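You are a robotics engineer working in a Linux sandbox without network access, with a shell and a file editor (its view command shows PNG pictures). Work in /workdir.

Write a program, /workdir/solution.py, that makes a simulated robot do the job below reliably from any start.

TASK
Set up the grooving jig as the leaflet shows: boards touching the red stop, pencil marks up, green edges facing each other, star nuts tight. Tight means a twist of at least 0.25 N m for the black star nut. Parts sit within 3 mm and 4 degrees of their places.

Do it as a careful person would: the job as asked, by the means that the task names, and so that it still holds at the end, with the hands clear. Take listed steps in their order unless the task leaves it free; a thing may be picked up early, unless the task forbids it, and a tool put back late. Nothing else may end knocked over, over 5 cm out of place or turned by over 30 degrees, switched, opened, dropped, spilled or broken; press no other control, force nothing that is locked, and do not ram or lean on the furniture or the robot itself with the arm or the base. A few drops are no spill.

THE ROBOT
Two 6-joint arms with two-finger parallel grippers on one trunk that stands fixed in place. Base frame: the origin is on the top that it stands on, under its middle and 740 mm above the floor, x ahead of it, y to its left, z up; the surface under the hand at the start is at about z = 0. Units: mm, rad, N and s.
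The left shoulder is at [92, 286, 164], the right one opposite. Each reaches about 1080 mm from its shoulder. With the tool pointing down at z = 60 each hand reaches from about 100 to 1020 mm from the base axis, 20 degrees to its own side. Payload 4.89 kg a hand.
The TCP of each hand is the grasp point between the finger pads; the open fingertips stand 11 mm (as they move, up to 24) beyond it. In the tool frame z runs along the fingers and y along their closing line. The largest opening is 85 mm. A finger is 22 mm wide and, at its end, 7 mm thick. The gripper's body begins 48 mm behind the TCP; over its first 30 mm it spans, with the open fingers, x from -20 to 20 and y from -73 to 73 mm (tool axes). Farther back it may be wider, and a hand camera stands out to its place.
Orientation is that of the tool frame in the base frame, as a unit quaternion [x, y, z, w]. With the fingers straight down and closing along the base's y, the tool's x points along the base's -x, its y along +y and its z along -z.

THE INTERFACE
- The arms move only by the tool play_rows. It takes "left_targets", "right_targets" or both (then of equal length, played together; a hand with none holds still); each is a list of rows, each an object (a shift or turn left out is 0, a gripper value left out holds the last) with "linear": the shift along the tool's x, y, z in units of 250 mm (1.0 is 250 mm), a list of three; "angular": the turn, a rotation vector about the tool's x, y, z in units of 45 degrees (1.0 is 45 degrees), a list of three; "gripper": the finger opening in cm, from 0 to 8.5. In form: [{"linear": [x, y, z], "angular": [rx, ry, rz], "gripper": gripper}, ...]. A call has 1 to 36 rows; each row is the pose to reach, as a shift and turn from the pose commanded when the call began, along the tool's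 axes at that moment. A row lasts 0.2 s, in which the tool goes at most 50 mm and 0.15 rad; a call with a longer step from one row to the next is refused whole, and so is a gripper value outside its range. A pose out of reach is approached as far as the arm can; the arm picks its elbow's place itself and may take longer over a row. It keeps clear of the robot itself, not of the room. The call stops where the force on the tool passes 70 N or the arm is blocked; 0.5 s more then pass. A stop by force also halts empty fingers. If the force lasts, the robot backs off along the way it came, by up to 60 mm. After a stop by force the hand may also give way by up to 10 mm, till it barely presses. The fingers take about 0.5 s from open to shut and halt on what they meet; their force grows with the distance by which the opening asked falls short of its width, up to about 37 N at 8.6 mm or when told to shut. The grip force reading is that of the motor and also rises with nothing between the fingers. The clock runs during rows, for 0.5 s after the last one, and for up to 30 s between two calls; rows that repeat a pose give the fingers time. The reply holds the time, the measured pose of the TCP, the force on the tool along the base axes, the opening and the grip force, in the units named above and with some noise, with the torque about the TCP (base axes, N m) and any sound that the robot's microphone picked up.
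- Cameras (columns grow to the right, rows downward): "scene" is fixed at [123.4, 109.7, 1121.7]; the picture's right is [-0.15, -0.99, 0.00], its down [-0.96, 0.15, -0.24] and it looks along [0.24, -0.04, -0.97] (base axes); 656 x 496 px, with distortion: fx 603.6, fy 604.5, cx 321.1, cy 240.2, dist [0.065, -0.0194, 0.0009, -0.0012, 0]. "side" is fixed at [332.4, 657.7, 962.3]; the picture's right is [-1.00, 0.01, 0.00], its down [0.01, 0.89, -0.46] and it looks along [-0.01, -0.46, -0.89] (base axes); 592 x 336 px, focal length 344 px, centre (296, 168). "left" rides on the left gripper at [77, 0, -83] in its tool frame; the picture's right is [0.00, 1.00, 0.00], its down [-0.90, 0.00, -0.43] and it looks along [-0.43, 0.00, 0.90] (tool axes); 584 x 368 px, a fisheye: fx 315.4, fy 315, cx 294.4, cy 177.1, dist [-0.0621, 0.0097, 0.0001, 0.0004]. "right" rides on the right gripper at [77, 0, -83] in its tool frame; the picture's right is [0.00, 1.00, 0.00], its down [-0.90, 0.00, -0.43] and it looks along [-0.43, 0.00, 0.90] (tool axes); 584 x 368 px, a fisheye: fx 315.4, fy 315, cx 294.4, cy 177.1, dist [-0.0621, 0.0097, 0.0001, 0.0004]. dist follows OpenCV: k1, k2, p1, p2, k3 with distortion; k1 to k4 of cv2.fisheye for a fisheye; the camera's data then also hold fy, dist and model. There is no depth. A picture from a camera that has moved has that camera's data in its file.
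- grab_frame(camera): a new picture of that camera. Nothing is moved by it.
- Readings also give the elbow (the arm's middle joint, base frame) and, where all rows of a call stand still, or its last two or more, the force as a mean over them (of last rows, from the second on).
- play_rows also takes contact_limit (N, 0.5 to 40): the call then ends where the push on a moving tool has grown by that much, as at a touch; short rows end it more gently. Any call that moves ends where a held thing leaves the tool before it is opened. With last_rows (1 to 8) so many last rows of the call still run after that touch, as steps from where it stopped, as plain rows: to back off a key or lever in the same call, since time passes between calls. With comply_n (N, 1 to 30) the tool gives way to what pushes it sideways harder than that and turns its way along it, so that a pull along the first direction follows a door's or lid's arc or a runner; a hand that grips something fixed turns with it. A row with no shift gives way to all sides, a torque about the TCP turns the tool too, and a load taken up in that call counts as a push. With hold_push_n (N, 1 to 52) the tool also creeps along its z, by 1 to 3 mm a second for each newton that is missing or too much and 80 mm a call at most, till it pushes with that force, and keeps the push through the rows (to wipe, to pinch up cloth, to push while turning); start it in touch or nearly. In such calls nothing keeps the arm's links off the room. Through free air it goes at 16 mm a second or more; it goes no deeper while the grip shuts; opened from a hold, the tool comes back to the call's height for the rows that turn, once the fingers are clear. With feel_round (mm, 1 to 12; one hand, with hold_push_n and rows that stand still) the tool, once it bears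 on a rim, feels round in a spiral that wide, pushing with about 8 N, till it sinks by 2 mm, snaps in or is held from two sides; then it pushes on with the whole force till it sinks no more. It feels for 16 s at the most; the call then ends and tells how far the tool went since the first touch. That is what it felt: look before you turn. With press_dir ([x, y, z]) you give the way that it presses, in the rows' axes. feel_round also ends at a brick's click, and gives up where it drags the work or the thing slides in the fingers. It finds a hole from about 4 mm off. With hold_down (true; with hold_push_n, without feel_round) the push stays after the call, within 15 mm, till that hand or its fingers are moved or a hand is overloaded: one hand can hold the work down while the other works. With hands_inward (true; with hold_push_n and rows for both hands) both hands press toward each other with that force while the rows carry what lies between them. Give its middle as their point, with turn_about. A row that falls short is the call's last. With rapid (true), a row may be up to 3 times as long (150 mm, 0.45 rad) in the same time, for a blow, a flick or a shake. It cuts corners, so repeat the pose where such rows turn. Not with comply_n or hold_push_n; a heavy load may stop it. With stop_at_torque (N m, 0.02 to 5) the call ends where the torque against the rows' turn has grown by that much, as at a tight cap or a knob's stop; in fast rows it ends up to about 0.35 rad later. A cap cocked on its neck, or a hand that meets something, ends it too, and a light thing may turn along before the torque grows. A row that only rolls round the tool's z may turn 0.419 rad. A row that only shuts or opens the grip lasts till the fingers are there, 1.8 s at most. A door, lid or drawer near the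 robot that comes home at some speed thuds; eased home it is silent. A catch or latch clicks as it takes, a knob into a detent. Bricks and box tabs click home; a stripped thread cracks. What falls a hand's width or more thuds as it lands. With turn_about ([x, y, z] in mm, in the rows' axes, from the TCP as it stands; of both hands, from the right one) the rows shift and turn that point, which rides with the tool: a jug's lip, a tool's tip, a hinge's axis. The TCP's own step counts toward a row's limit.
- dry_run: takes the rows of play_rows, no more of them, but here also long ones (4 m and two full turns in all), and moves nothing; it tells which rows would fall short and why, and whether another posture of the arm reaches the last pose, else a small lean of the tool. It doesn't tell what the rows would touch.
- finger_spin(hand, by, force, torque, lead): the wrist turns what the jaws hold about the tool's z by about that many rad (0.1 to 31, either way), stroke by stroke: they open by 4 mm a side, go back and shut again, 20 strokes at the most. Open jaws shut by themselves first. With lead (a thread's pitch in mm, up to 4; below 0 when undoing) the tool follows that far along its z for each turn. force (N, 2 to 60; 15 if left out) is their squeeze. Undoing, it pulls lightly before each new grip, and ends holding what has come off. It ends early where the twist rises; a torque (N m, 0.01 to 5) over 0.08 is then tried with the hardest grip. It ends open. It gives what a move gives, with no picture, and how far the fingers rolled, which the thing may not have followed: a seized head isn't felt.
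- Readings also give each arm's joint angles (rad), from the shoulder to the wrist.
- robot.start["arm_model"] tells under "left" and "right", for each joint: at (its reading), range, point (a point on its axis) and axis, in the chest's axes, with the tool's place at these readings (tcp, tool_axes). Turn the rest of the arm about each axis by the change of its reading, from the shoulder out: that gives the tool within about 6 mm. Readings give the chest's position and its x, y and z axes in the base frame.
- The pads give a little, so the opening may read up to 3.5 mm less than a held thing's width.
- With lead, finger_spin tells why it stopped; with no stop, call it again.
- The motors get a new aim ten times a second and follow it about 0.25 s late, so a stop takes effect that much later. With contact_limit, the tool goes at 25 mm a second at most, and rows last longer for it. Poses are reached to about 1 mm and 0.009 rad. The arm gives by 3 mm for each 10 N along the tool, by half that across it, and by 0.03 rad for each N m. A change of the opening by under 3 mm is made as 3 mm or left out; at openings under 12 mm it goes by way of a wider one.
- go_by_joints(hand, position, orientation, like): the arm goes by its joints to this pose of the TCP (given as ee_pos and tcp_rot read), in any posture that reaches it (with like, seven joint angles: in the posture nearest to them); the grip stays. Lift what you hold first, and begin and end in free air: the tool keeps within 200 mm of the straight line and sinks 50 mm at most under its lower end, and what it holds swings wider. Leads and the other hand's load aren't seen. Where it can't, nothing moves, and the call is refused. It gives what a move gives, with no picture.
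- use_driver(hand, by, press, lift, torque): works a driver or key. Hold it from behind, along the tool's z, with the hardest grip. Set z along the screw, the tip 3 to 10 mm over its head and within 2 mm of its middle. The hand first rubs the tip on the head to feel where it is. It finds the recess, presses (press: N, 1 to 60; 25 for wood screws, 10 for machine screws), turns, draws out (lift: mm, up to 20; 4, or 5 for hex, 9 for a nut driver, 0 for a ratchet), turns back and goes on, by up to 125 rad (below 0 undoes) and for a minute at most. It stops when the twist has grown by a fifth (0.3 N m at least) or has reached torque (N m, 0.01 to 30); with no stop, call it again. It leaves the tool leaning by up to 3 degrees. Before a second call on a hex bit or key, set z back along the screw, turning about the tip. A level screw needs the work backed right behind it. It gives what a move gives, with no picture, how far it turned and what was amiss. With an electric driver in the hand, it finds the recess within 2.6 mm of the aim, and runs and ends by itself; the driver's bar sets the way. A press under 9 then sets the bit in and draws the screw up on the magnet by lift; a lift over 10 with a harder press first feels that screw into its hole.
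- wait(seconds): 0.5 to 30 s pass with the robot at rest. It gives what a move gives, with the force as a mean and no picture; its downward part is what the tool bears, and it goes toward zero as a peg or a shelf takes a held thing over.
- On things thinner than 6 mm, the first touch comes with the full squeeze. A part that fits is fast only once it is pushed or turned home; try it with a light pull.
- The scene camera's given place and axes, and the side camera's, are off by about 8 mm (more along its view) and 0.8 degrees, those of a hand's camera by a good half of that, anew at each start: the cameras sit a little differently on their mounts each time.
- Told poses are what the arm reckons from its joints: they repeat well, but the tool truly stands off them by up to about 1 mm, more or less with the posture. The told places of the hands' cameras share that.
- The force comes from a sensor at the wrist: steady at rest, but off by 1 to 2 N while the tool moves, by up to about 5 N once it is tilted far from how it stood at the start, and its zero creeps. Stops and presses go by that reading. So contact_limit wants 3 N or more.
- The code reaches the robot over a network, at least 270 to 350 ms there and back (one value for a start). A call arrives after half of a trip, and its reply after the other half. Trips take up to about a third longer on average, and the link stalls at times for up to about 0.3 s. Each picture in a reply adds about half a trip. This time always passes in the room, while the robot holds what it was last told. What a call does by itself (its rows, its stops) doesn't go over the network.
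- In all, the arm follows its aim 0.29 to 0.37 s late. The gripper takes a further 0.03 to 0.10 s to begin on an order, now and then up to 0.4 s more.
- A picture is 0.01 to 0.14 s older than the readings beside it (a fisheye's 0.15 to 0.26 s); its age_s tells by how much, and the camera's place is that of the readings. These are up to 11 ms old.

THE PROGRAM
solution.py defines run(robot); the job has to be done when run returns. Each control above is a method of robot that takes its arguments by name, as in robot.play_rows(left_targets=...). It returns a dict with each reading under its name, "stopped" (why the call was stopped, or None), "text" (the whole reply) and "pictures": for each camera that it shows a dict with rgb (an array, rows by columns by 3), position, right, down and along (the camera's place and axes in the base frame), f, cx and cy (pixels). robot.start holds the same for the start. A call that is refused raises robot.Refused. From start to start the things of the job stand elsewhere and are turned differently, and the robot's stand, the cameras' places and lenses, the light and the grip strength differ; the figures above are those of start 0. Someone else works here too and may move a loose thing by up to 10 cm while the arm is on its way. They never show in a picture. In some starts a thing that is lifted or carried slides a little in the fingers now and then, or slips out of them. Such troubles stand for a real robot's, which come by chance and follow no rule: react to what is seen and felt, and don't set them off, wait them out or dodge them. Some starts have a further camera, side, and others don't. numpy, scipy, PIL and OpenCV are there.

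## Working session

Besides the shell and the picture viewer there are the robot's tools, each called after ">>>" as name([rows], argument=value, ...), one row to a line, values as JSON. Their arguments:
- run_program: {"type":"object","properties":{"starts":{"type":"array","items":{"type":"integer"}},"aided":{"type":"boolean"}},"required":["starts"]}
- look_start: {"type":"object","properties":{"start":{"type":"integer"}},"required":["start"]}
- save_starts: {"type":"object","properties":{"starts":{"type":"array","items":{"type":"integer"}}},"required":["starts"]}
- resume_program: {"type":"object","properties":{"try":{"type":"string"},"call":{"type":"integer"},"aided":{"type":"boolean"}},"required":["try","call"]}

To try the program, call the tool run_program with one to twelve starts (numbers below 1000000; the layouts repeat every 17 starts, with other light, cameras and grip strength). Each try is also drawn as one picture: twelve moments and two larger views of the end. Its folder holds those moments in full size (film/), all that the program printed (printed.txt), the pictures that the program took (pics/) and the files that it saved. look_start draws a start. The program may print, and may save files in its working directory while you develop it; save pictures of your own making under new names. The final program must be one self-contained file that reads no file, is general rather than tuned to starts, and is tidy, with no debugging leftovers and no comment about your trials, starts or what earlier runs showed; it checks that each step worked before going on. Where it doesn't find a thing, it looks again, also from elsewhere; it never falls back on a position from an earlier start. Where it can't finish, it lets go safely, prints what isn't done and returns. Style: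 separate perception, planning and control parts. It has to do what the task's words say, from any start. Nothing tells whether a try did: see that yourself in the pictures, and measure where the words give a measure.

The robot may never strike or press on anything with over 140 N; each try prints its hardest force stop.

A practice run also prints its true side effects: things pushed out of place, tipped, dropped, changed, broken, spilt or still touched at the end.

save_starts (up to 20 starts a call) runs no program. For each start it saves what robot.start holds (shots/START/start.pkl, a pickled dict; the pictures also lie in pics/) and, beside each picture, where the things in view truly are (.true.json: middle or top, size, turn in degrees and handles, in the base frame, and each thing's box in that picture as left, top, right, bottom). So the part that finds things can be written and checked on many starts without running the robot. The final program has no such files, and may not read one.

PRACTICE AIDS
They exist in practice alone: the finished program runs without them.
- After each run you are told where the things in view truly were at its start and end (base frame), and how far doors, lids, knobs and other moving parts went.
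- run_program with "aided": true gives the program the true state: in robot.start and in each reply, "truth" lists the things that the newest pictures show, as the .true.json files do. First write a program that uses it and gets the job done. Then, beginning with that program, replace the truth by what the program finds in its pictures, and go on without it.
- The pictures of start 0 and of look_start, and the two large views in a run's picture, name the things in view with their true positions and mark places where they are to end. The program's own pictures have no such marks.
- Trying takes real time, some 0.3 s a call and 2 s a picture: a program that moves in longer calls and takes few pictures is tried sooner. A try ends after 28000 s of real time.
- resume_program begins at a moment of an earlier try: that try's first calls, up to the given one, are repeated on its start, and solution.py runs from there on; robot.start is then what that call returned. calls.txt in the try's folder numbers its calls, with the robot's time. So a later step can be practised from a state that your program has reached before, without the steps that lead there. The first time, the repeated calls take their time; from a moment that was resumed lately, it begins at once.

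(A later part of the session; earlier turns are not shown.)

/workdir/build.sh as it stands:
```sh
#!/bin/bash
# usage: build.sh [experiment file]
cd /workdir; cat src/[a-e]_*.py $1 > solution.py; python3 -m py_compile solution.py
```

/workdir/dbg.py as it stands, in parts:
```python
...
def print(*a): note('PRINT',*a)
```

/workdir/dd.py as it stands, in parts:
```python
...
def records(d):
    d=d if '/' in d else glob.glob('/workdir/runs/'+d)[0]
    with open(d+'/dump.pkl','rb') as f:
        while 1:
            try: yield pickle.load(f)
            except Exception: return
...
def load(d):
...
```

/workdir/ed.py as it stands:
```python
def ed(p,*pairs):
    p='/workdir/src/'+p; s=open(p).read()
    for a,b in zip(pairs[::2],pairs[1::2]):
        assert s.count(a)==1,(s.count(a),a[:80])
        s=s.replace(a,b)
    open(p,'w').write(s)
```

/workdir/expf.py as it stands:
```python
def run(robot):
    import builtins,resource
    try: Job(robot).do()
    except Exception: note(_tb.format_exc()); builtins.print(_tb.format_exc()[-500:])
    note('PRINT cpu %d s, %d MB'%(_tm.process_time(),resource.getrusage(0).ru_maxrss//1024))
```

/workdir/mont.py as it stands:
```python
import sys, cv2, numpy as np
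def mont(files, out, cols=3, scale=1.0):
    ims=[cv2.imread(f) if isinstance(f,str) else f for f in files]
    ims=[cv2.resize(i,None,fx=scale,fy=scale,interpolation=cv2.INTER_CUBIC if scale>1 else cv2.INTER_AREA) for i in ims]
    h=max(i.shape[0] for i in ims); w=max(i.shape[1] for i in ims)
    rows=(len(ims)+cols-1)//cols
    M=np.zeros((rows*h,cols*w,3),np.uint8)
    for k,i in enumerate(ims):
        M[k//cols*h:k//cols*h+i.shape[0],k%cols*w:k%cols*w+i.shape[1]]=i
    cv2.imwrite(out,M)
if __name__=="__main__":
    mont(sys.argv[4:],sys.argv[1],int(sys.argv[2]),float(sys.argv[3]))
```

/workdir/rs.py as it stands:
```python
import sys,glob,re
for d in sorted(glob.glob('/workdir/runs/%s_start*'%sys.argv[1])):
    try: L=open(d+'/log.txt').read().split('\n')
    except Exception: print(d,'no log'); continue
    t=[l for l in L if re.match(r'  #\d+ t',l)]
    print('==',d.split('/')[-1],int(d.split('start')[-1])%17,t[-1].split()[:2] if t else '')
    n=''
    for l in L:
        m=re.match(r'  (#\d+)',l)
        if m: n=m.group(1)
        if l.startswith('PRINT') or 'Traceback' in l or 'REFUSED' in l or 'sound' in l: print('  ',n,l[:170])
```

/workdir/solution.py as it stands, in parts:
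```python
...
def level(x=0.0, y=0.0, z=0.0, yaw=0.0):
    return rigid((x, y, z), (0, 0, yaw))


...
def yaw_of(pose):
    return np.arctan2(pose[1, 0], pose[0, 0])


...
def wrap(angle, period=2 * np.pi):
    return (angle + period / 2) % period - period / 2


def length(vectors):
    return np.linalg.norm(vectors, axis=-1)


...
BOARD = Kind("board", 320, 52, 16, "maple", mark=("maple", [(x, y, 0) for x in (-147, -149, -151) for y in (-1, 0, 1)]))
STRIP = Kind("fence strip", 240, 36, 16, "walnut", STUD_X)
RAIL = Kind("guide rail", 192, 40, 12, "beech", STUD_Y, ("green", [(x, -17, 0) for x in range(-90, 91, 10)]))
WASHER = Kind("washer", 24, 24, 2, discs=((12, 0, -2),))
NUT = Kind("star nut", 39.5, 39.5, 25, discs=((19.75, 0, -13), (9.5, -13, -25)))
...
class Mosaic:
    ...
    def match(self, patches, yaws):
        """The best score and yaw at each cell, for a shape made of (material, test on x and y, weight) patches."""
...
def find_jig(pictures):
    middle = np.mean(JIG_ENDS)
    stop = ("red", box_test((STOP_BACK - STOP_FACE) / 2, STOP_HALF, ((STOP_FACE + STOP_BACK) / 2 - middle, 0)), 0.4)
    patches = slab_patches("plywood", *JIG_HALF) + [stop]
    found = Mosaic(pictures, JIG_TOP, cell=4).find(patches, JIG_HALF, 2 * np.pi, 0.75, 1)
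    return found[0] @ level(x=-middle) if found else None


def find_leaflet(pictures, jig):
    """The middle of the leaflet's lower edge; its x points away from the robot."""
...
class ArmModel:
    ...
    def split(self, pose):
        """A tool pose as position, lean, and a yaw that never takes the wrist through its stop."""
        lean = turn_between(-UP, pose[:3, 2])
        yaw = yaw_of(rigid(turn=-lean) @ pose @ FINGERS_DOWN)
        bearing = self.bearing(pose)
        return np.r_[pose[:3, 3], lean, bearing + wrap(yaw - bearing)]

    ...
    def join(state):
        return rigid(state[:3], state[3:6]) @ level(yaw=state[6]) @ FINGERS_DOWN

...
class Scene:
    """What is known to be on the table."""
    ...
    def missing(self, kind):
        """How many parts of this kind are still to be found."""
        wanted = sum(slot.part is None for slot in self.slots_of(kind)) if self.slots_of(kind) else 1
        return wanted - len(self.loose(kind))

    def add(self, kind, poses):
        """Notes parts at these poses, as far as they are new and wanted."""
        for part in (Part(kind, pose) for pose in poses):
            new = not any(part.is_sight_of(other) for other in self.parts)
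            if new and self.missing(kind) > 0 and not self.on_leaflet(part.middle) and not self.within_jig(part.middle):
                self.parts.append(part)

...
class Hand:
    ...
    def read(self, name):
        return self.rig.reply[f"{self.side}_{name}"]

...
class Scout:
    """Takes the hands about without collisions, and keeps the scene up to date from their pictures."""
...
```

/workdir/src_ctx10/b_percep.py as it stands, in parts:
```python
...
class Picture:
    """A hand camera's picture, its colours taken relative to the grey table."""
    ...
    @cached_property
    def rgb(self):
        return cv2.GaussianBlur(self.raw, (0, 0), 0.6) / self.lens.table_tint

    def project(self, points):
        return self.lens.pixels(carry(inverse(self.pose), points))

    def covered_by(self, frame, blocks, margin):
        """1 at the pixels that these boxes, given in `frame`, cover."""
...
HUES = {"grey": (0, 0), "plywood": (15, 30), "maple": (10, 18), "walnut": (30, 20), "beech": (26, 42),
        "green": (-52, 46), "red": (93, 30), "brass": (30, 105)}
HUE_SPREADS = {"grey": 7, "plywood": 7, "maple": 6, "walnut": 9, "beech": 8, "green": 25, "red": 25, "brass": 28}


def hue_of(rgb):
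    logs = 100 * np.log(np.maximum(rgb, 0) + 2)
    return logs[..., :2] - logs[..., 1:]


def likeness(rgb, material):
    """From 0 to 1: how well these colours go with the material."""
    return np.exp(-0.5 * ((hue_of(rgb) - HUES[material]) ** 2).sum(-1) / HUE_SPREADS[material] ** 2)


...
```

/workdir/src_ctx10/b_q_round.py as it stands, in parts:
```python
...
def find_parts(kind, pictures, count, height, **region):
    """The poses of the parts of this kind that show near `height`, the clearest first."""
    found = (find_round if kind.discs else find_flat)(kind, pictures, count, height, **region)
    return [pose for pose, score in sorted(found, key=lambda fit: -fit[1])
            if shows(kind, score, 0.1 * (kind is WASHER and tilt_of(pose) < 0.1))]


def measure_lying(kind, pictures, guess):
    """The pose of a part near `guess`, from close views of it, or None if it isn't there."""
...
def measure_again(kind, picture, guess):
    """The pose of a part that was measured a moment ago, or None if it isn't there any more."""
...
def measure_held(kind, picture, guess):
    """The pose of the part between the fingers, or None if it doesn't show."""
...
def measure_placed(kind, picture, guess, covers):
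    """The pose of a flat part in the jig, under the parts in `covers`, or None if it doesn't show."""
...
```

```bash
cd /workdir && sed -n '5,23p;214,276p' src/b_q_round.py; cat > t_exp.py <<'EOF'
# replays logged perception calls with the pictures scaled to a given exposure
import glob,re,sys,os,numpy as np,dd,time
import solution as S
from solution import *
if os.environ.get('V'): exec(open(os.environ['V']).read(),S.__dict__)
num=r'(-?\d+\.\d+)'
P=re.compile('<%s %s %s y%s t%s>'%((num,)*5)); K={'board':BOARD,'fence strip':STRIP,'guide rail':RAIL,'washer':WASHER,'star nut':NUT}
target=float(sys.argv[2]); tot=Counter()
for f in sorted(sum((glob.glob('runs/%s/log.txt'%a) for a in sys.argv[1].split(',')),[])):
    pics,T,ex=dd.load(f[:-8]); o=[]
    g={s:(target/np.median([np.percentile(p.raw[...,1],60) for p in pics[:16] if p.side==s]) if target else 1) for s in('left','right')}
    done=set()
    def pic(n):
        p=pics[n]
        if n not in done: p.raw=np.minimum(np.round(p.raw*g[p.side]),255).astype(np.float32); done.add(n)
        return p
    L=open(f).read().split('\n')
    n0=int(re.findall(r'pic(\d+) ',' '.join(L[:next(i for i,l in enumerate(L) if l.startswith('STOCK'))]))[-1])+1
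    first=[pic(n) for n in range(n0)]
    m=next(l for l in L if '= find_jig' in l); ov=[pic(int(n)) for n in re.findall(r'pic(\d+)',m)]
    jig=S.find_jig(ov); 
    if jig is None or length((jig-ex['jig'])[:2,3])>12: o.append('JIG'); tot['jig']+=1
    lf=S.find_leaflet(ov,ex['jig'])
    if lf is None or length((lf-ex['leaflet'])[:2,3])>15: o.append('LEAF'); tot['leaf']+=1
    sc=Scene(); sc.jig,sc.leaflet=ex['jig'],ex['leaflet']
    for kind,hs in Scout.HEIGHTS.items():
        if kind.discs and not os.environ.get('R'): continue
        for h in hs:
            if sc.missing(kind)>0: sc.add(kind,S.find_parts(kind,first,10 if kind.discs else 4,h,centre=(340,sc.jig[1,3]),half=(400,650)))
        if sc.missing(kind)>0: o.append('miss %s'%kind.name); tot['miss']+=sc.missing(kind)
    for l in L:
        m=re.match(r'  = (fit_held_flat|measure_lying|measure_again|measure_placed) (board|fence strip|guide rail|washer|star nut), \(?(pic\d+(?:, pic\d+)?)\)?, <',l)
        if not m: continue
        k=K[m.group(2)]; v=[np.array(list(map(float,x))) for x in P.findall(l)]
        if v[0][4]>(4 if k.discs else 1.5) or (k.discs and not os.environ.get('R')): continue
        w=P.findall(l.split('->')[1]); w=np.array(list(map(float,w[0]))) if w else v[0]
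        if '-> None' in l and '161' not in f: continue
        ps=[pic(int(n)) for n in re.findall(r'\d+',m.group(3))]; G=level(*v[0][:3],np.radians(v[0][3])); fn=m.group(1)
        if fn=='measure_placed' and '() ->' not in l: continue
        p=S.measure_held(k,ps[0],G) if 'held' in fn else S.measure_lying(k,ps,G) if 'lying' in fn else S.measure_again(k,ps[0],G) if 'again' in fn else S.measure_placed(k,ps[0],G,[])
        tot['n']+=1
        if p is None: o.append('%s %s %s None'%(fn[-6:],k.name[-5:],m.group(3))); tot['none']+=1
        elif length(p[:2,3]-w[:2])>.8 or (not k.discs and abs(wrap(yaw_of(p)-np.radians(w[3]),np.pi if k is STRIP else 2*np.pi))>.02): o.append('%s %s %s d%.1f y%.0f'%(fn[-6:],k.name[-5:],m.group(3),length(p[:2,3]-w[:2]),np.degrees(wrap(yaw_of(p)-np.radians(w[3]))))); tot['off']+=1
    if os.environ.get('Q') is None: print(f[5:-8],len(o),o[:7],flush=True)
print(target,dict(tot))
EOF
(python3 t_exp.py "031*,034*" 0 > /tmp/o0.txt &  python3 t_exp.py "031*,034*" 182 > /tmp/o1.txt; wait); cat /tmp/o0.txt /tmp/o1.txt | cut -c1-260
```

```text
def edge_field(rgb, clear):
    """Each edge's direction as a doubled angle, about 1 long on an edge of any contrast."""
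    logs = np.log(np.maximum(rgb, 0) + 20)
    logs = cv2.GaussianBlur(logs + 0.7 * (logs - logs.mean(2, keepdims=True)), (0, 0), 0.7)
    across, down = (cv2.Sobel(logs, cv2.CV_32F, dx, 1 - dx) / 8 for dx in (1, 0))
    field = np.stack([(across ** 2 - down ** 2).mean(2), (2 * across * down).mean(2)], -1)
    power = length(field)
    floor = 4 * np.median(power[clear > 0.5]) + 2e-5 if (clear > 0.5).any() else 1.0
    return field * (clear / (cv2.dilate(power, disc(2)) + floor))[..., None]


def hardware_likeness(rgb, clear):
    """Per pixel, from -1 to 1: how much it looks like black plastic, like brass, and like steel."""
    hue = hue_of(rgb)
    grey = np.exp(-0.5 * (length(hue) / 14) ** 2)
    brass = np.clip((hue[..., 1] - 50) / 20, 0, 1) * (hue[..., 0] < 55)
    dark = np.clip((1.25 - rgb.mean(2) / table_brightness(rgb, clear > 0.5)) / 0.5, 0, 1)
    return ((2 * np.stack([grey * dark, brass, grey], -1) - 1) * clear[..., None]).astype(np.float32)

# ---------------------------------------------------------------------------- any part

LEAST_SCORES = {WASHER: 0.68, NUT: 0.68}
LEAST_SHARE = 0.6


def shows(kind, score, lenience=0.0):
    return score > LEAST_SCORES.get(kind, LEAST_SHARE) - lenience


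def find_parts(kind, pictures, count, height, **region):
    """The poses of the parts of this kind that show near `height`, the clearest first."""
    found = (find_round if kind.discs else find_flat)(kind, pictures, count, height, **region)
    return [pose for pose, score in sorted(found, key=lambda fit: -fit[1])
            if shows(kind, score, 0.1 * (kind is WASHER and tilt_of(pose) < 0.1))]


def measure_lying(kind, pictures, guess):
    """The pose of a part near `guess`, from close views of it, or None if it isn't there."""
    if kind.discs:
        pose, score = fit_round(kind, pictures, carry(guess, kind.middle))
        if tilt_of(pose) < (0.06 if kind is NUT else 0.1):
            pose = leant(pose, UP)
    else:
        pose, score = fit_lying(kind, pictures, guess)
    return right_way_round(kind, pictures, pose) if shows(kind, score) else None


def measure_again(kind, picture, guess):
    """The pose of a part that was measured a moment ago, or None if it isn't there any more."""
    if kind.discs:
        pose, score = refit_round(kind, [picture], guess, np.eye(3), (2, 2, 0.5, 0.01, 0.01, 0.01))
    else:
        pose, score = fit_flat(kind, [picture], guess, (3, 3, 1e-3, 1e-5, 1e-5, 0.02), (8, 4, 2.5, 2.5))
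    return pose if shows(kind, score, 0.12) else None


def measure_held(kind, picture, guess):
    """The pose of the part between the fingers, or None if it doesn't show."""
    if kind.discs:
        pose, score = refit_round(kind, [picture], guess, picture.tool[:3, :3], (2.5, 0.4, 1.5, 0.15, 0.02, 0.15))
    else:
        pose, score = fit_held_flat(kind, picture, guess)
    return pose if shows(kind, score, 0.15) else None


def measure_placed(kind, picture, guess, covers):
    """The pose of a flat part in the jig, under the parts in `covers`, or None if it doesn't show."""
    for flush in (True, False) if kind is STRIP else (False,):
        pose, share = fit_flat(kind, [picture], guess, (3, 3, 1, 0.003, 0.01, 0.01), (5, 2.5, 2.5), covers, flush)
        if share > 0.7:
            return pose
    starts = [guess @ level(x=slide) for slide in (range(-112, 113, 16) if kind is BOARD else (0,))]
    spreads = (8, 6, 1, 0.003, 0.01, 0.04) if kind is BOARD else (8, 6, 6, 0.02, 0.05, 0.04)
    fits = [fit_flat(kind, [picture], start, spreads, (16, 8, 4, 2.5), covers) for start in starts]
    pose, share = max(fits + [(pose, share + 0.1)], key=lambda fit: fit[1])
    return pose if shows(kind, share, 0.15) else None


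def measure_on_stud(kind, pictures, place):
    """The pose of the washer or nut at this place or somewhat above, or None if it doesn't show."""
    pose, score = refit_round(kind, pictures, shifted(place, 2 * UP), np.eye(3), (2, 2, 8, 0.1, 0.1, 0.1))
    return pose if shows(kind, score, 0.1) else None
031_start128 0 []
031_start132 0 []
031_start133 0 []
031_start134 0 []
031_start139 1 ['LEAF']
031_start150 0 []
031_start99 0 []
034_start161 2 ['miss board', 'placed board pic23 None']
0.0 {'n': 571, 'leaf': 1, 'miss': 1, 'none': 1}
031_start128 8 ['miss board', '_lying board pic22, pic23 None', '_lying board pic37, pic38 None', 'placed board pic46 None', 'placed board pic46 None', 'placed board pic61 None', 'placed board pic61 None']
031_start132 7 ['placed board pic35 None', 'placed board pic35 d1.2 y-0', 'placed board pic36 None', 'placed board pic36 d1.8 y0', 'placed board pic45 None', 'placed board pic58 None', 'placed board pic58 d10.9 y-0']
031_start133 0 []
031_start134 9 ['miss board', '_lying board pic29, pic30 None', 'd_flat board pic33 d13.1 y0', 'placed board pic37 d1.7 y-0', '_again board pic40 None', '_lying board pic53, pic54 d1.0 y0', 'placed board pic55 None']
031_start139 8 ['JIG', 'LEAF', 'miss board', '_lying board pic16, pic17 None', 'placed board pic31 None', 'placed board pic31 d2.5 y-0', 'placed board pic32 d1.1 y1']
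031_start150 0 []
031_start99 0 []
034_start161 6 ['miss board', 'placed board pic23 d3.7 y-0', 'placed board pic35 d3.0 y0', 'placed board pic47 None', 'placed board pic47 d1.7 y0', 'placed board pic48 d3.3 y0']
182.0 {'miss': 5, 'n': 571, 'none': 17, 'off': 15, 'jig': 1, 'leaf': 1}
```

```bash
cd /workdir && cat > /tmp/vA.py <<'EOF'
def _rgb(self):
    smooth = cv2.GaussianBlur(self.raw, (0, 0), 0.6)
    rgb = smooth / self.lens.table_tint
    red, green, blue = np.moveaxis(rgb, 2, 0)
    np.maximum(red, (smooth[..., 0] > 248) * green * (green / (blue + 1)) ** 0.55, out=red)
    return rgb
Picture.rgb=cached_property(_rgb); Picture.rgb.__set_name__(Picture,'rgb')
def likeness(rgb, material):
    miss = hue_of(rgb) - HUES[material]
    if material == "maple":
        miss = np.where(rgb[..., 1:2] > 248, np.maximum(miss, 0), miss)
    return np.exp(-0.5 * (miss ** 2).sum(-1) / HUE_SPREADS[material] ** 2)
EOF
cat > /tmp/vB.py <<'EOF'
def likeness(rgb, material):
    miss = hue_of(rgb) - HUES[material]
    if material == "maple":
        miss = np.where(rgb[..., 1:2] > 240, np.maximum(miss, 0), miss)
    return np.exp(-0.5 * (miss ** 2).sum(-1) / HUE_SPREADS[material] ** 2)
EOF
(V=/tmp/vA.py python3 t_exp.py "031*,034*" 182 > /tmp/o0.txt &  V=/tmp/vB.py python3 t_exp.py "031*,034*" 182 > /tmp/o1.txt; wait); cat /tmp/o0.txt /tmp/o1.txt | cut -c1-260
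```

```text
031_start128 0 []
031_start132 2 ['placed board pic35 d1.4 y-0', 'placed board pic36 d1.3 y-0']
031_start133 0 []
031_start134 0 []
031_start139 1 ['LEAF']
031_start150 0 []
031_start99 0 []
034_start161 2 ['miss board', 'placed board pic23 d3.7 y-0']
182.0 {'n': 571, 'off': 3, 'leaf': 1, 'miss': 1}
031_start128 0 []
031_start132 3 ['placed board pic25 d0.9 y-0', 'placed board pic35 d0.9 y0', 'placed board pic36 d1.2 y-0']
031_start133 0 []
031_start134 0 []
031_start139 2 ['JIG', 'LEAF']
031_start150 0 []
031_start99 0 []
034_start161 2 ['placed board pic23 d1.2 y-0', 'placed board pic66 d2.4 y-0']
182.0 {'n': 571, 'off': 5, 'jig': 1, 'leaf': 1}
```

```bash
cd /workdir && grep -E "find_jig|find_leaf" runs/031_start139/log.txt | cut -c1-200; sed 's/rgb\[..., 1:2\] > 248/rgb[..., 1:2] > 240/' /tmp/vA.py > /tmp/vC.py; cat > /tmp/t.py <<'EOF'
import sys; sys.path.insert(0,'/workdir')
import dd,solution as S
from solution import *
pics,T,ex=dd.load('031_start139'); ov=pics[:4]
print(S.find_leaflet(ov,ex['jig'])[:2,3], ex['leaflet'][:2,3], np.degrees([yaw_of(S.find_leaflet(ov,ex['jig'])),yaw_of(ex['leaflet'])]))
EOF
python3 /tmp/t.py; (V=/tmp/vC.py python3 t_exp.py "031*,034*" 182 > /tmp/o0.txt &  V=/tmp/vC.py python3 t_exp.py "031*,034*" 0 > /tmp/o1.txt; wait); cat /tmp/o0.txt /tmp/o1.txt | cut -c1-260 | grep -v " 0 \[\]"
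```

```text
  = find_jig (pic0, pic1, pic2, pic3) -> <332.18 82.90 18.00 y92.00 t0.00> 1.3s
  = find_leaflet (pic0, pic1, pic2, pic3), <332.18 82.90 18.00 y92.00 t0.00> -> <577.18 99.90 0.00 y-2.00 t0.00> 0.2s
[574.98 126.73] [577.18  99.9 ] [-2. -2.]
031_start132 2 ['placed board pic35 d1.4 y-0', 'placed board pic36 d1.3 y-0']
031_start139 1 ['LEAF']
034_start161 2 ['placed board pic23 d1.2 y-0', 'placed board pic66 d2.4 y-0']
182.0 {'n': 571, 'off': 4, 'leaf': 1}
031_start139 1 ['LEAF']
034_start161 2 ['placed board pic23 d1.0 y-0', 'placed board pic66 d2.4 y-0']
0.0 {'n': 571, 'leaf': 1, 'off': 2}
```

```bash
cd /workdir && cp solution.py /tmp/old_solution.py && python3 - <<'EOF'
from ed import ed
ed('b_percep.py',
'''    def rgb(self):
        return cv2.GaussianBlur(self.raw, (0, 0), 0.6) / self.lens.table_tint
''','''    def rgb(self):
        """Overexposed wood loses its red first; that is made up from its green and blue."""
        smooth = cv2.GaussianBlur(self.raw, (0, 0), 0.6)
        red, green, blue = cv2.split(smooth / self.lens.table_tint)
        red = np.maximum(red, (smooth[..., 0] > FULL_RED) * green * (green / (blue + 1)) ** 0.55)
        return np.stack([red, green, blue], -1)
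''',
'''HUE_SPREADS = {"grey": 7, "plywood": 7, "maple": 6, "walnut": 9, "beech": 8, "green": 25, "red": 25, "brass": 28}
''','''HUE_SPREADS = {"grey": 7, "plywood": 7, "maple": 6, "walnut": 9, "beech": 8, "green": 25, "red": 25, "brass": 28}
FULL_RED, FULL_GREEN = 248, 240    # from here up a colour is cut off by overexposure
''',
'''    """From 0 to 1: how well these colours go with the material."""
    return np.exp(-0.5 * ((hue_of(rgb) - HUES[material]) ** 2).sum(-1) / HUE_SPREADS[material] ** 2)
''','''    """From 0 to 1: how well these colours go with the material. Maple, the palest, may be bleached to white."""
    miss = hue_of(rgb) - HUES[material]
    if material == "maple":
        miss = np.where(rgb[..., 1:2] > FULL_GREEN, np.maximum(miss, 0), miss)
    return np.exp(-0.5 * (miss ** 2).sum(-1) / HUE_SPREADS[material] ** 2)
''')
EOF
./build.sh
cat > /tmp/vOld.py <<'EOF'
def _rgb(self): return cv2.GaussianBlur(self.raw, (0, 0), 0.6) / self.lens.table_tint
Picture.rgb=cached_property(_rgb); Picture.rgb.__set_name__(Picture,'rgb')
def likeness(rgb, material): return np.exp(-0.5 * ((hue_of(rgb) - HUES[material]) ** 2).sum(-1) / HUE_SPREADS[material] ** 2)
EOF
export OMP_NUM_THREADS=1 OPENBLAS_NUM_THREADS=1
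(R=1 python3 t_exp.py "025*,027*" 185 > /tmp/n185.txt 2>&1 & R=1 python3 t_exp.py "025*,027*" 0 > /tmp/n0.txt 2>&1; wait); cat /tmp/n185.txt /tmp/n0.txt | cut -c1-300
```

```text
Still running in the background as job /tmp/bash_jobs.1000/8494376f6673 (pid 11240).
```

```bash
cat /tmp/n185.txt /tmp/n0.txt | cut -c1-330
```

```text
025_start120 0 []
025_start121 1 ['placed board pic50 d0.9 y0']
025_start128 0 []
025_start129 2 ['_again board pic28 d0.8 y0', 'placed board pic45 d0.8 y0']
025_start130 0 []
025_start132 3 ['placed board pic23 d1.0 y-0', 'placed board pic31 d1.6 y-0', 'placed board pic32 d1.1 y-0']
025_start133 2 ['d_flat  rail pic82 None', 'd_flat  rail pic83 None']
027_start131 0 []
027_start134 4 ['placed board pic38 d2.3 y0', 'placed board pic38 d2.1 y-0', 'placed board pic59 d1.8 y0', 'placed board pic59 d2.1 y-0']
027_start135 1 ['miss star nut']
027_start137 2 ['LEAF', 'd_flat  rail pic88 d1.0 y-0']
027_start138 0 []
027_start139 4 ['LEAF', 'placed board pic37 d0.9 y1', 'placed board pic39 d1.2 y1', 'placed board pic50 d0.9 y1']
027_start140 2 ['placed board pic52 d0.9 y1', 'placed board pic55 d1.1 y-1']
185.0 {'n': 1329, 'off': 16, 'none': 2, 'miss': 1, 'leaf': 2}
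025_start120 0 []
025_start121 0 []
025_start128 0 []
025_start129 0 []
025_start130 0 []
025_start132 2 ['placed board pic23 d1.0 y-0', 'placed board pic31 d1.5 y-0']
025_start133 2 ['d_flat  rail pic82 None', 'd_flat  rail pic83 None']
027_start131 0 []
027_start134 4 ['placed board pic38 d2.4 y0', 'placed board pic38 d2.4 y-0', 'placed board pic59 d1.9 y0', 'placed board pic59 d2.3 y0']
027_start135 1 ['miss star nut']
027_start137 2 ['LEAF', 'd_flat  rail pic88 d1.0 y0']
027_start138 0 []
027_start139 1 ['LEAF']
027_start140 2 ['placed board pic52 d0.9 y1', 'placed board pic55 d1.0 y-1']
0.0 {'n': 1329, 'off': 9, 'none': 2, 'miss': 1, 'leaf': 2}
```

```bash
cd /workdir && cat > /tmp/t.py <<'EOF'
import sys,re; sys.path.insert(0,'/workdir')
import dd,solution as S
from solution import *
new=(S.likeness,S.Picture.rgb)
num=r'(-?\d+\.\d+)'; P=re.compile('<%s %s %s y%s t%s>'%((num,)*5))
for run,ns in (('027_start134',(38,59)),('025_start132',(23,31)),('027_start140',(52,55)),('034_start161',(23,66))):
    L=open('runs/%s/log.txt'%run).read().split('\n')
    for n in ns:
        call=int(next(l for l in L if ' pic%d <'%n in l and 'look' in l).split()[0][1:])
        for l in L:
            if 'measure_placed board, pic%d,'%n in l:
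                v=[np.array(list(map(float,x))) for x in P.findall(l)]; G=level(*v[0][:3],np.radians(v[0][3])); out=[]
                for ver in ('old','new'):
                    if ver=='old': exec(open('/tmp/vOld.py').read(),S.__dict__)
                    else: S.likeness,S.Picture.rgb=new
                    pics,T,ex=dd.load(run); p=S.measure_placed(BOARD,pics[n],G,[]); out.append(None if p is None else p[:3,3].round(1))
                t=min((t for c,ts in T if c==call for t in ts if 'maple' in t['name']),key=lambda t:length(np.array(t['centre'][:2])-v[0][:2]))
                print(run,n,'guess',v[0][:3],'log',v[-1][:3],'old',out[0],'new',out[1],'true',t['centre'])
EOF
python3 /tmp/t.py; grep -m1 STOCK runs/027_start135/log.txt | cut -c1-500
```

```text
027_start134 38 guess [253.46 -69.22  34.12] log [254.52 -69.01  34.1 ] old [254.5 -69.   34.1] new [252.2 -69.2  33.4] true [253.0, -70.0, 26.0]
027_start134 38 guess [305.46 -69.23  34.13] log [304.1  -68.97  34.04] old [304.1 -69.   34. ] new [306.5 -68.9  33.3] true [307.0, -70.0, 26.0]
027_start134 59 guess [252.82 -69.21  33.83] log [254.45 -69.02  34.99] old [254.4 -68.9  34.8] new [252.6 -69.3  33.1] true [253.0, -70.0, 26.0]
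027_start134 59 guess [305.7  -69.19  33.84] log [304.52 -69.01  33.85] old [304.5 -69.   33.9] new [306.8 -68.5  32.6] true [307.0, -70.0, 26.0]
025_start132 23 guess [294.2   71.88  34.07] log [294.7   71.77  36.2 ] old [294.7  71.8  36.2] new [294.4  72.8  34.2] true [295.0, 73.0, 26.0]
025_start132 31 guess [294.75  71.97  33.99] log [294.9   71.99  36.37] old [294.9  72.   36.4] new [294.6  73.5  34.3] true [295.0, 73.0, 26.0]
025_start132 31 guess [365.25  72.32  33.99] log [365.97  71.27  34.54] old [366.   71.3  34.5] new [366.   71.3  34.4] true [366.0, 71.0, 26.0]
027_start140 52 guess [ 303.53 -120.48   34.38] log [ 302.79 -120.35   34.03] old [ 302.8 -120.3   34. ] new [ 302.8 -120.4   34. ] true [303.0, -120.0, 26.0]
027_start140 52 guess [ 355.53 -120.42   34.38] log [ 355.91 -119.94   34.54] old [ 355.9 -119.9   34.5] new [ 356.7 -120.3   34. ] true [357.0, -120.0, 26.0]
027_start140 55 guess [ 303.69 -120.52   34.44] log [ 303.18 -120.56   34.1 ] old [ 303.2 -120.6   34.1] new [ 303.2 -120.6   34.1] true [304.0, -120.0, 26.0]
027_start140 55 guess [ 355.69 -120.13   34.44] log [ 355.59 -121.05   34.6 ] old [ 355.6 -121.1   34.6] new [ 356.  -120.1   34.4] true [356.0, -120.0, 26.0]
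034_start161 23 guess [244.27 -78.06  34.53] log [244.27 -78.06  34.53] old None new [244.7 -77.1  35.6] true [245.0, -77.0, 26.0]
034_start161 66 guess [253.31 -69.78  34.18] log [250.66 -69.55  34.35] old [250.6 -69.6  34.2] new [253.  -69.8  34.4] true [254.0, -70.0, 26.0]
034_start161 66 guess [305.7  -69.77  34.19] log [305.52 -69.7   34.28] old [305.5 -69.7  34.3] new [305.5 -69.8  34.2] true [306.0, -70.0, 26.0]
STOCK board(394 323 16 y179 t0) board(289 234 16 y176 t0) strip(268 -244 16 y-2 t0) strip(327 415 16 y13 t0)  rail(263 -317 12 y-6 t0)  rail(502 -486 12 y-60 t0) board(497 -30 9 y-91 t0) r nut(502 225 26 y104 t1) r nut(182 -355 30 y-88 t12) r nut(516 -205 32 y-5 t2) asher(498 35 19 y168 t2) asher(497 -52 19 y-57 t2) asher(497 -8 19 y103 t2) asher(496 -96 19 y98 t1)
```

```bash
cd /workdir && ./build.sh "dbg.py expf.py"
```

```text
(no output)
```

>>> run_program(starts=[161,145,157,132], aided=true)

```text
start 161: the program ran to its end; ended at 1939 s after 666 calls; force stops 0; side effects: none; picture: runs/035_start161/film.png
truly, at the start (base frame, mm): penciled maple board middle [272.0, 179.0, 8.0], turned 4.0 degrees; walnut fence strip middle [374.0, 404.0, 8.0], turned -26.0 degrees; green-edged guide rail middle [266.0, -370.0, 6.0], turned 88.0 degrees; penciled maple board middle [311.0, 261.0, 8.0], turned 1.0 degrees; walnut fence strip middle [134.0, -286.0, 8.0], turned 170.0 degrees; green-edged guide rail middle [281.0, -439.0, 6.0], turned 85.0 degrees; wide washer middle [434.0, -17.0, 18.0], turned -90.0 degrees; wide washer middle [434.0, -61.0, 18.0], turned -90.0 degrees; wide washer middle [435.0, -105.0, 18.0], turned -90.0 degrees; wide washer middle [435.0, -149.0, 18.0], turned -90.0 degrees; black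 star nut middle [404.0, 94.0, 21.0], turned 30.0 degrees; black star nut middle [369.0, -280.0, 15.0], turned -15.0 degrees; black star nut middle [474.0, -223.0, 15.0], turned 126.0 degrees; black star nut middle [427.0, -361.0, 13.0], turned -41.0 degrees; grooving jig leaflet middle [627.0, -136.0, 133.0], turned -89.0 degrees; hardware board middle [434.0, -83.0, 9.0], turned -90.0 degrees
truly, at the end (base frame, mm): penciled maple board middle [254.0, -70.0, 26.0], turned -90.0 degrees; walnut fence strip middle [209.0, -70.0, 26.0], turned -90.0 degrees; green-edged guide rail middle [280.0, -8.0, 40.0], turned 90.0 degrees; penciled maple board middle [306.0, -70.0, 26.0], turned -90.0 degrees; walnut fence strip middle [351.0, -70.0, 26.0], turned -90.0 degrees; green-edged guide rail middle [281.0, -132.0, 40.0], turned -90.0 degrees; wide washer middle [194.0, -7.0, 47.0], turned -69.0 degrees; wide washer middle [351.0, -8.0, 47.0], turned 171.0 degrees; wide washer middle [351.0, -132.0, 47.0], turned 179.0 degrees; wide washer middle [208.0, -133.0, 47.0], turned -98.0 degrees; black star nut middle [209.0, -8.0, 60.0], turned -4.0 degrees; black star nut middle [209.0, -133.0, 60.0], turned -88.0 degrees; black star nut middle [351.0, -133.0, 60.0], turned 80.0 degrees; black star nut middle [351.0, -8.0, 60.0], turned -132.0 degrees; pointed walnut brace middle [233.0, 810.0, 15.0], turned 0.0 degrees; short lattice bar middle [285.0, 855.0, 15.0], turned 0.0 degrees

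start 145: the program ran to its end; ended at 1864 s after 568 calls; force stops 0; side effects: none; picture: runs/035_start145/film.png
truly, at the start (base frame, mm): penciled maple board middle [260.0, 242.0, 8.0], turned -1.0 degrees; walnut fence strip middle [286.0, 492.0, 8.0], turned 5.0 degrees; green-edged guide rail middle [250.0, -351.0, 6.0], turned 95.0 degrees; penciled maple board middle [309.0, 358.0, 8.0], turned -1.0 degrees; walnut fence strip middle [158.0, -237.0, 8.0], turned -10.0 degrees; green-edged guide rail middle [321.0, -438.0, 6.0], turned 82.0 degrees; wide washer middle [395.0, 46.0, 18.0], turned -90.0 degrees; wide washer middle [395.0, 2.0, 18.0], turned -90.0 degrees; wide washer middle [395.0, -42.0, 18.0], turned -90.0 degrees; wide washer middle [395.0, -86.0, 18.0], turned -90.0 degrees; black star nut middle [358.0, 172.0, 13.0], turned 13.0 degrees; black star nut middle [395.0, 94.0, 22.0], turned -90.0 degrees; black star nut middle [400.0, -308.0, 13.0], turned -10.0 degrees; black star nut middle [432.0, -140.0, 15.0], turned 57.0 degrees; grooving jig leaflet middle [570.0, -33.0, 133.0], turned -92.0 degrees; hardware board middle [395.0, -20.0, 9.0], turned -90.0 degrees
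truly, at the end (base frame, mm): penciled maple board middle [204.0, -20.0, 26.0], turned -90.0 degrees; walnut fence strip middle [159.0, -20.0, 26.0], turned 90.0 degrees; green-edged guide rail middle [230.0, -83.0, 40.0], turned -90.0 degrees; penciled maple board middle [256.0, -20.0, 26.0], turned -90.0 degrees; walnut fence strip middle [302.0, -20.0, 26.0], turned -90.0 degrees; green-edged guide rail middle [230.0, 43.0, 40.0], turned 90.0 degrees; wide washer middle [301.0, -83.0, 47.0], turned -157.0 degrees; wide washer middle [159.0, 42.0, 47.0], turned -98.0 degrees; wide washer middle [302.0, 43.0, 47.0], turned -20.0 degrees; wide washer middle [158.0, -83.0, 47.0], turned -112.0 degrees; black star nut middle [159.0, 42.0, 60.0], turned -62.0 degrees; black star nut middle [301.0, 42.0, 60.0], turned -70.0 degrees; black star nut middle [159.0, -83.0, 60.0], turned 141.0 degrees; black star nut middle [301.0, -83.0, 60.0], turned 59.0 degrees; pointed walnut brace middle [287.0, 827.0, 15.0], turned 0.0 degrees; pointed walnut brace middle [287.0, 860.0, 15.0], turned 0.0 degrees

start 157: the program ran to its end; ended at 1745 s after 531 calls; force stops 0; side effects: none; picture: runs/035_start157/film.png
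truly, at the start (base frame, mm): penciled maple board middle [262.0, 113.0, 8.0], turned 9.0 degrees; walnut fence strip middle [379.0, 354.0, 8.0], turned 1.0 degrees; green-edged guide rail middle [309.0, -453.0, 6.0], turned -74.0 degrees; penciled maple board middle [329.0, 218.0, 8.0], turned -4.0 degrees; walnut fence strip middle [352.0, -359.0, 8.0], turned -8.0 degrees; green-edged guide rail middle [308.0, -576.0, 6.0], turned 109.0 degrees; wide washer middle [524.0, -84.0, 18.0], turned -90.0 degrees; wide washer middle [524.0, -128.0, 18.0], turned -90.0 degrees; wide washer middle [525.0, -172.0, 18.0], turned -90.0 degrees; wide washer middle [525.0, -216.0, 18.0], turned -90.0 degrees; black star nut middle [542.0, 90.0, 13.0], turned -6.0 degrees; black star nut middle [527.0, -276.0, 22.0], turned -8.0 degrees; black star nut middle [468.0, 95.0, 13.0], turned -108.0 degrees; black star nut middle [526.0, -411.0, 13.0], turned -15.0 degrees; grooving jig leaflet middle [681.0, -100.0, 133.0], turned -90.0 degrees; hardware board middle [525.0, -150.0, 9.0], turned -90.0 degrees
truly, at the end (base frame, mm): penciled maple board middle [304.0, -120.0, 26.0], turned -90.0 degrees; walnut fence strip middle [401.0, -120.0, 26.0], turned 90.0 degrees; green-edged guide rail middle [330.0, -58.0, 40.0], turned 90.0 degrees; penciled maple board middle [356.0, -120.0, 26.0], turned -90.0 degrees; walnut fence strip middle [259.0, -120.0, 26.0], turned -90.0 degrees; green-edged guide rail middle [330.0, -183.0, 40.0], turned -90.0 degrees; wide washer middle [258.0, -58.0, 47.0], turned -20.0 degrees; wide washer middle [401.0, -57.0, 47.0], turned 173.0 degrees; wide washer middle [259.0, -182.0, 47.0], turned -19.0 degrees; wide washer middle [401.0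, -183.0, 47.0], turned -24.0 degrees; black star nut middle [401.0, -183.0, 60.0], turned 157.0 degrees; black star nut middle [259.0, -58.0, 60.0], turned -65.0 degrees; black star nut middle [401.0, -58.0, 60.0], turned -3.0 degrees; black star nut middle [259.0, -183.0, 60.0], turned 169.0 degrees; pointed walnut brace middle [283.0, 760.0, 15.0], turned 0.0 degrees; short lattice bar middle [335.0, 805.0, 15.0], turned 0.0 degrees

start 132: the program ran to its end; ended at 1610 s after 498 calls; force stops 0; side effects: none; picture: runs/035_start132/film.png
truly, at the start (base frame, mm): penciled maple board middle [342.0, 366.0, 8.0], turned 0.0 degrees; walnut fence strip middle [272.0, 601.0, 8.0], turned -17.0 degrees; green-edged guide rail middle [325.0, -220.0, 6.0], turned 90.0 degrees; penciled maple board middle [379.0, 453.0, 8.0], turned -178.0 degrees; walnut fence strip middle [248.0, -151.0, 8.0], turned -9.0 degrees; green-edged guide rail middle [209.0, -311.0, 6.0], turned 93.0 degrees; wide washer middle [509.0, 107.0, 18.0], turned -89.0 degrees; wide washer middle [510.0, 63.0, 18.0], turned -89.0 degrees; wide washer middle [510.0, 19.0, 18.0], turned -89.0 degrees; wide washer middle [510.0, -25.0, 18.0], turned -89.0 degrees; black star nut middle [456.0, 275.0, 13.0], turned -162.0 degrees; black star nut middle [509.0, 155.0, 22.0], turned -89.0 degrees; black star nut middle [500.0, -214.0, 13.0], turned 84.0 degrees; black star nut middle [411.0, -318.0, 13.0], turned 83.0 degrees; grooving jig leaflet middle [650.0, 14.0, 133.0], turned -90.0 degrees; hardware board middle [510.0, 41.0, 9.0], turned -89.0 degrees
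truly, at the end (base frame, mm): penciled maple board middle [305.0, 80.0, 26.0], turned -90.0 degrees; walnut fence strip middle [402.0, 80.0, 26.0], turned -90.0 degrees; green-edged guide rail middle [331.0, 142.0, 40.0], turned 90.0 degrees; penciled maple board middle [357.0, 80.0, 26.0], turned -90.0 degrees; walnut fence strip middle [259.0, 80.0, 26.0], turned -90.0 degrees; green-edged guide rail middle [330.0, 18.0, 40.0], turned -90.0 degrees; wide washer middle [402.0, 17.0, 47.0], turned -68.0 degrees; wide washer middle [259.0, 142.0, 47.0], turned -90.0 degrees; wide washer middle [259.0, 17.0, 47.0], turned -113.0 degrees; black star nut middle [259.0, 142.0, 60.0], turned 120.0 degrees; black star nut middle [401.0, 142.0, 60.0], turned 167.0 degrees; black star nut middle [259.0, 17.0, 60.0], turned -76.0 degrees; black star nut middle [401.0, 17.0, 60.0], turned -52.0 degrees
```

```bash
cd /workdir; python3 rs.py 035; python3 - <<'EOF'
import sys; sys.path.insert(0,'/workdir')
import dd,numpy as np
last=None
for r in dd.records('035_start161'):
    if r[0]=='truth':
        w=[t['centre'] for t in r[2] if 'washer' in t['name'] and t['centre'][0]<300 and abs(t['centre'][1]+8)<40]
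        if w and w!=last: print(r[1],w); last=w
EOF
```

```text
== 035_start132 13 ['#498', 't1609.5']
   #498 PRINT The jig is set up.
   #498 PRINT cpu 90 s, 310 MB
== 035_start145 9 ['#568', 't1863.7']
   #411 PRINT star nut 1: the star nut is not where it was
   #568 PRINT The jig is set up.
   #568 PRINT cpu 146 s, 310 MB
== 035_start157 4 ['#531', 't1744.4']
   #75 PRINT board 2: the board is not where it was
   #531 PRINT The jig is set up.
   #531 PRINT cpu 130 s, 324 MB
== 035_start161 8 ['#666', 't1939.1']
   #93 PRINT board 2: a board lies beside its place
   #194 PRINT fence strip 2: stopped in row 7 (right hand): the held thing left the tool; the commanded pose is now the measured one
   #384 PRINT guide rail 2: stopped in row 9 (right hand): the held thing left the tool; the commanded pose is now the measured one
   #666 PRINT The jig is set up.
   #666 PRINT cpu 192 s, 307 MB
436 [[208.0, -8.0, 81.0]]
438 [[206.0, -8.0, 62.0]]
440 [[206.0, -7.0, 62.0]]
442 [[206.0, -7.0, 56.0]]
443 [[205.0, -7.0, 56.0]]
444 [[205.0, -7.0, 54.0]]
545 [[202.0, -8.0, 55.0]]
547 [[201.0, -9.0, 54.0]]
549 [[197.0, -9.0, 52.0]]
551 [[196.0, -9.0, 55.0]]
552 [[194.0, -7.0, 47.0]]
```

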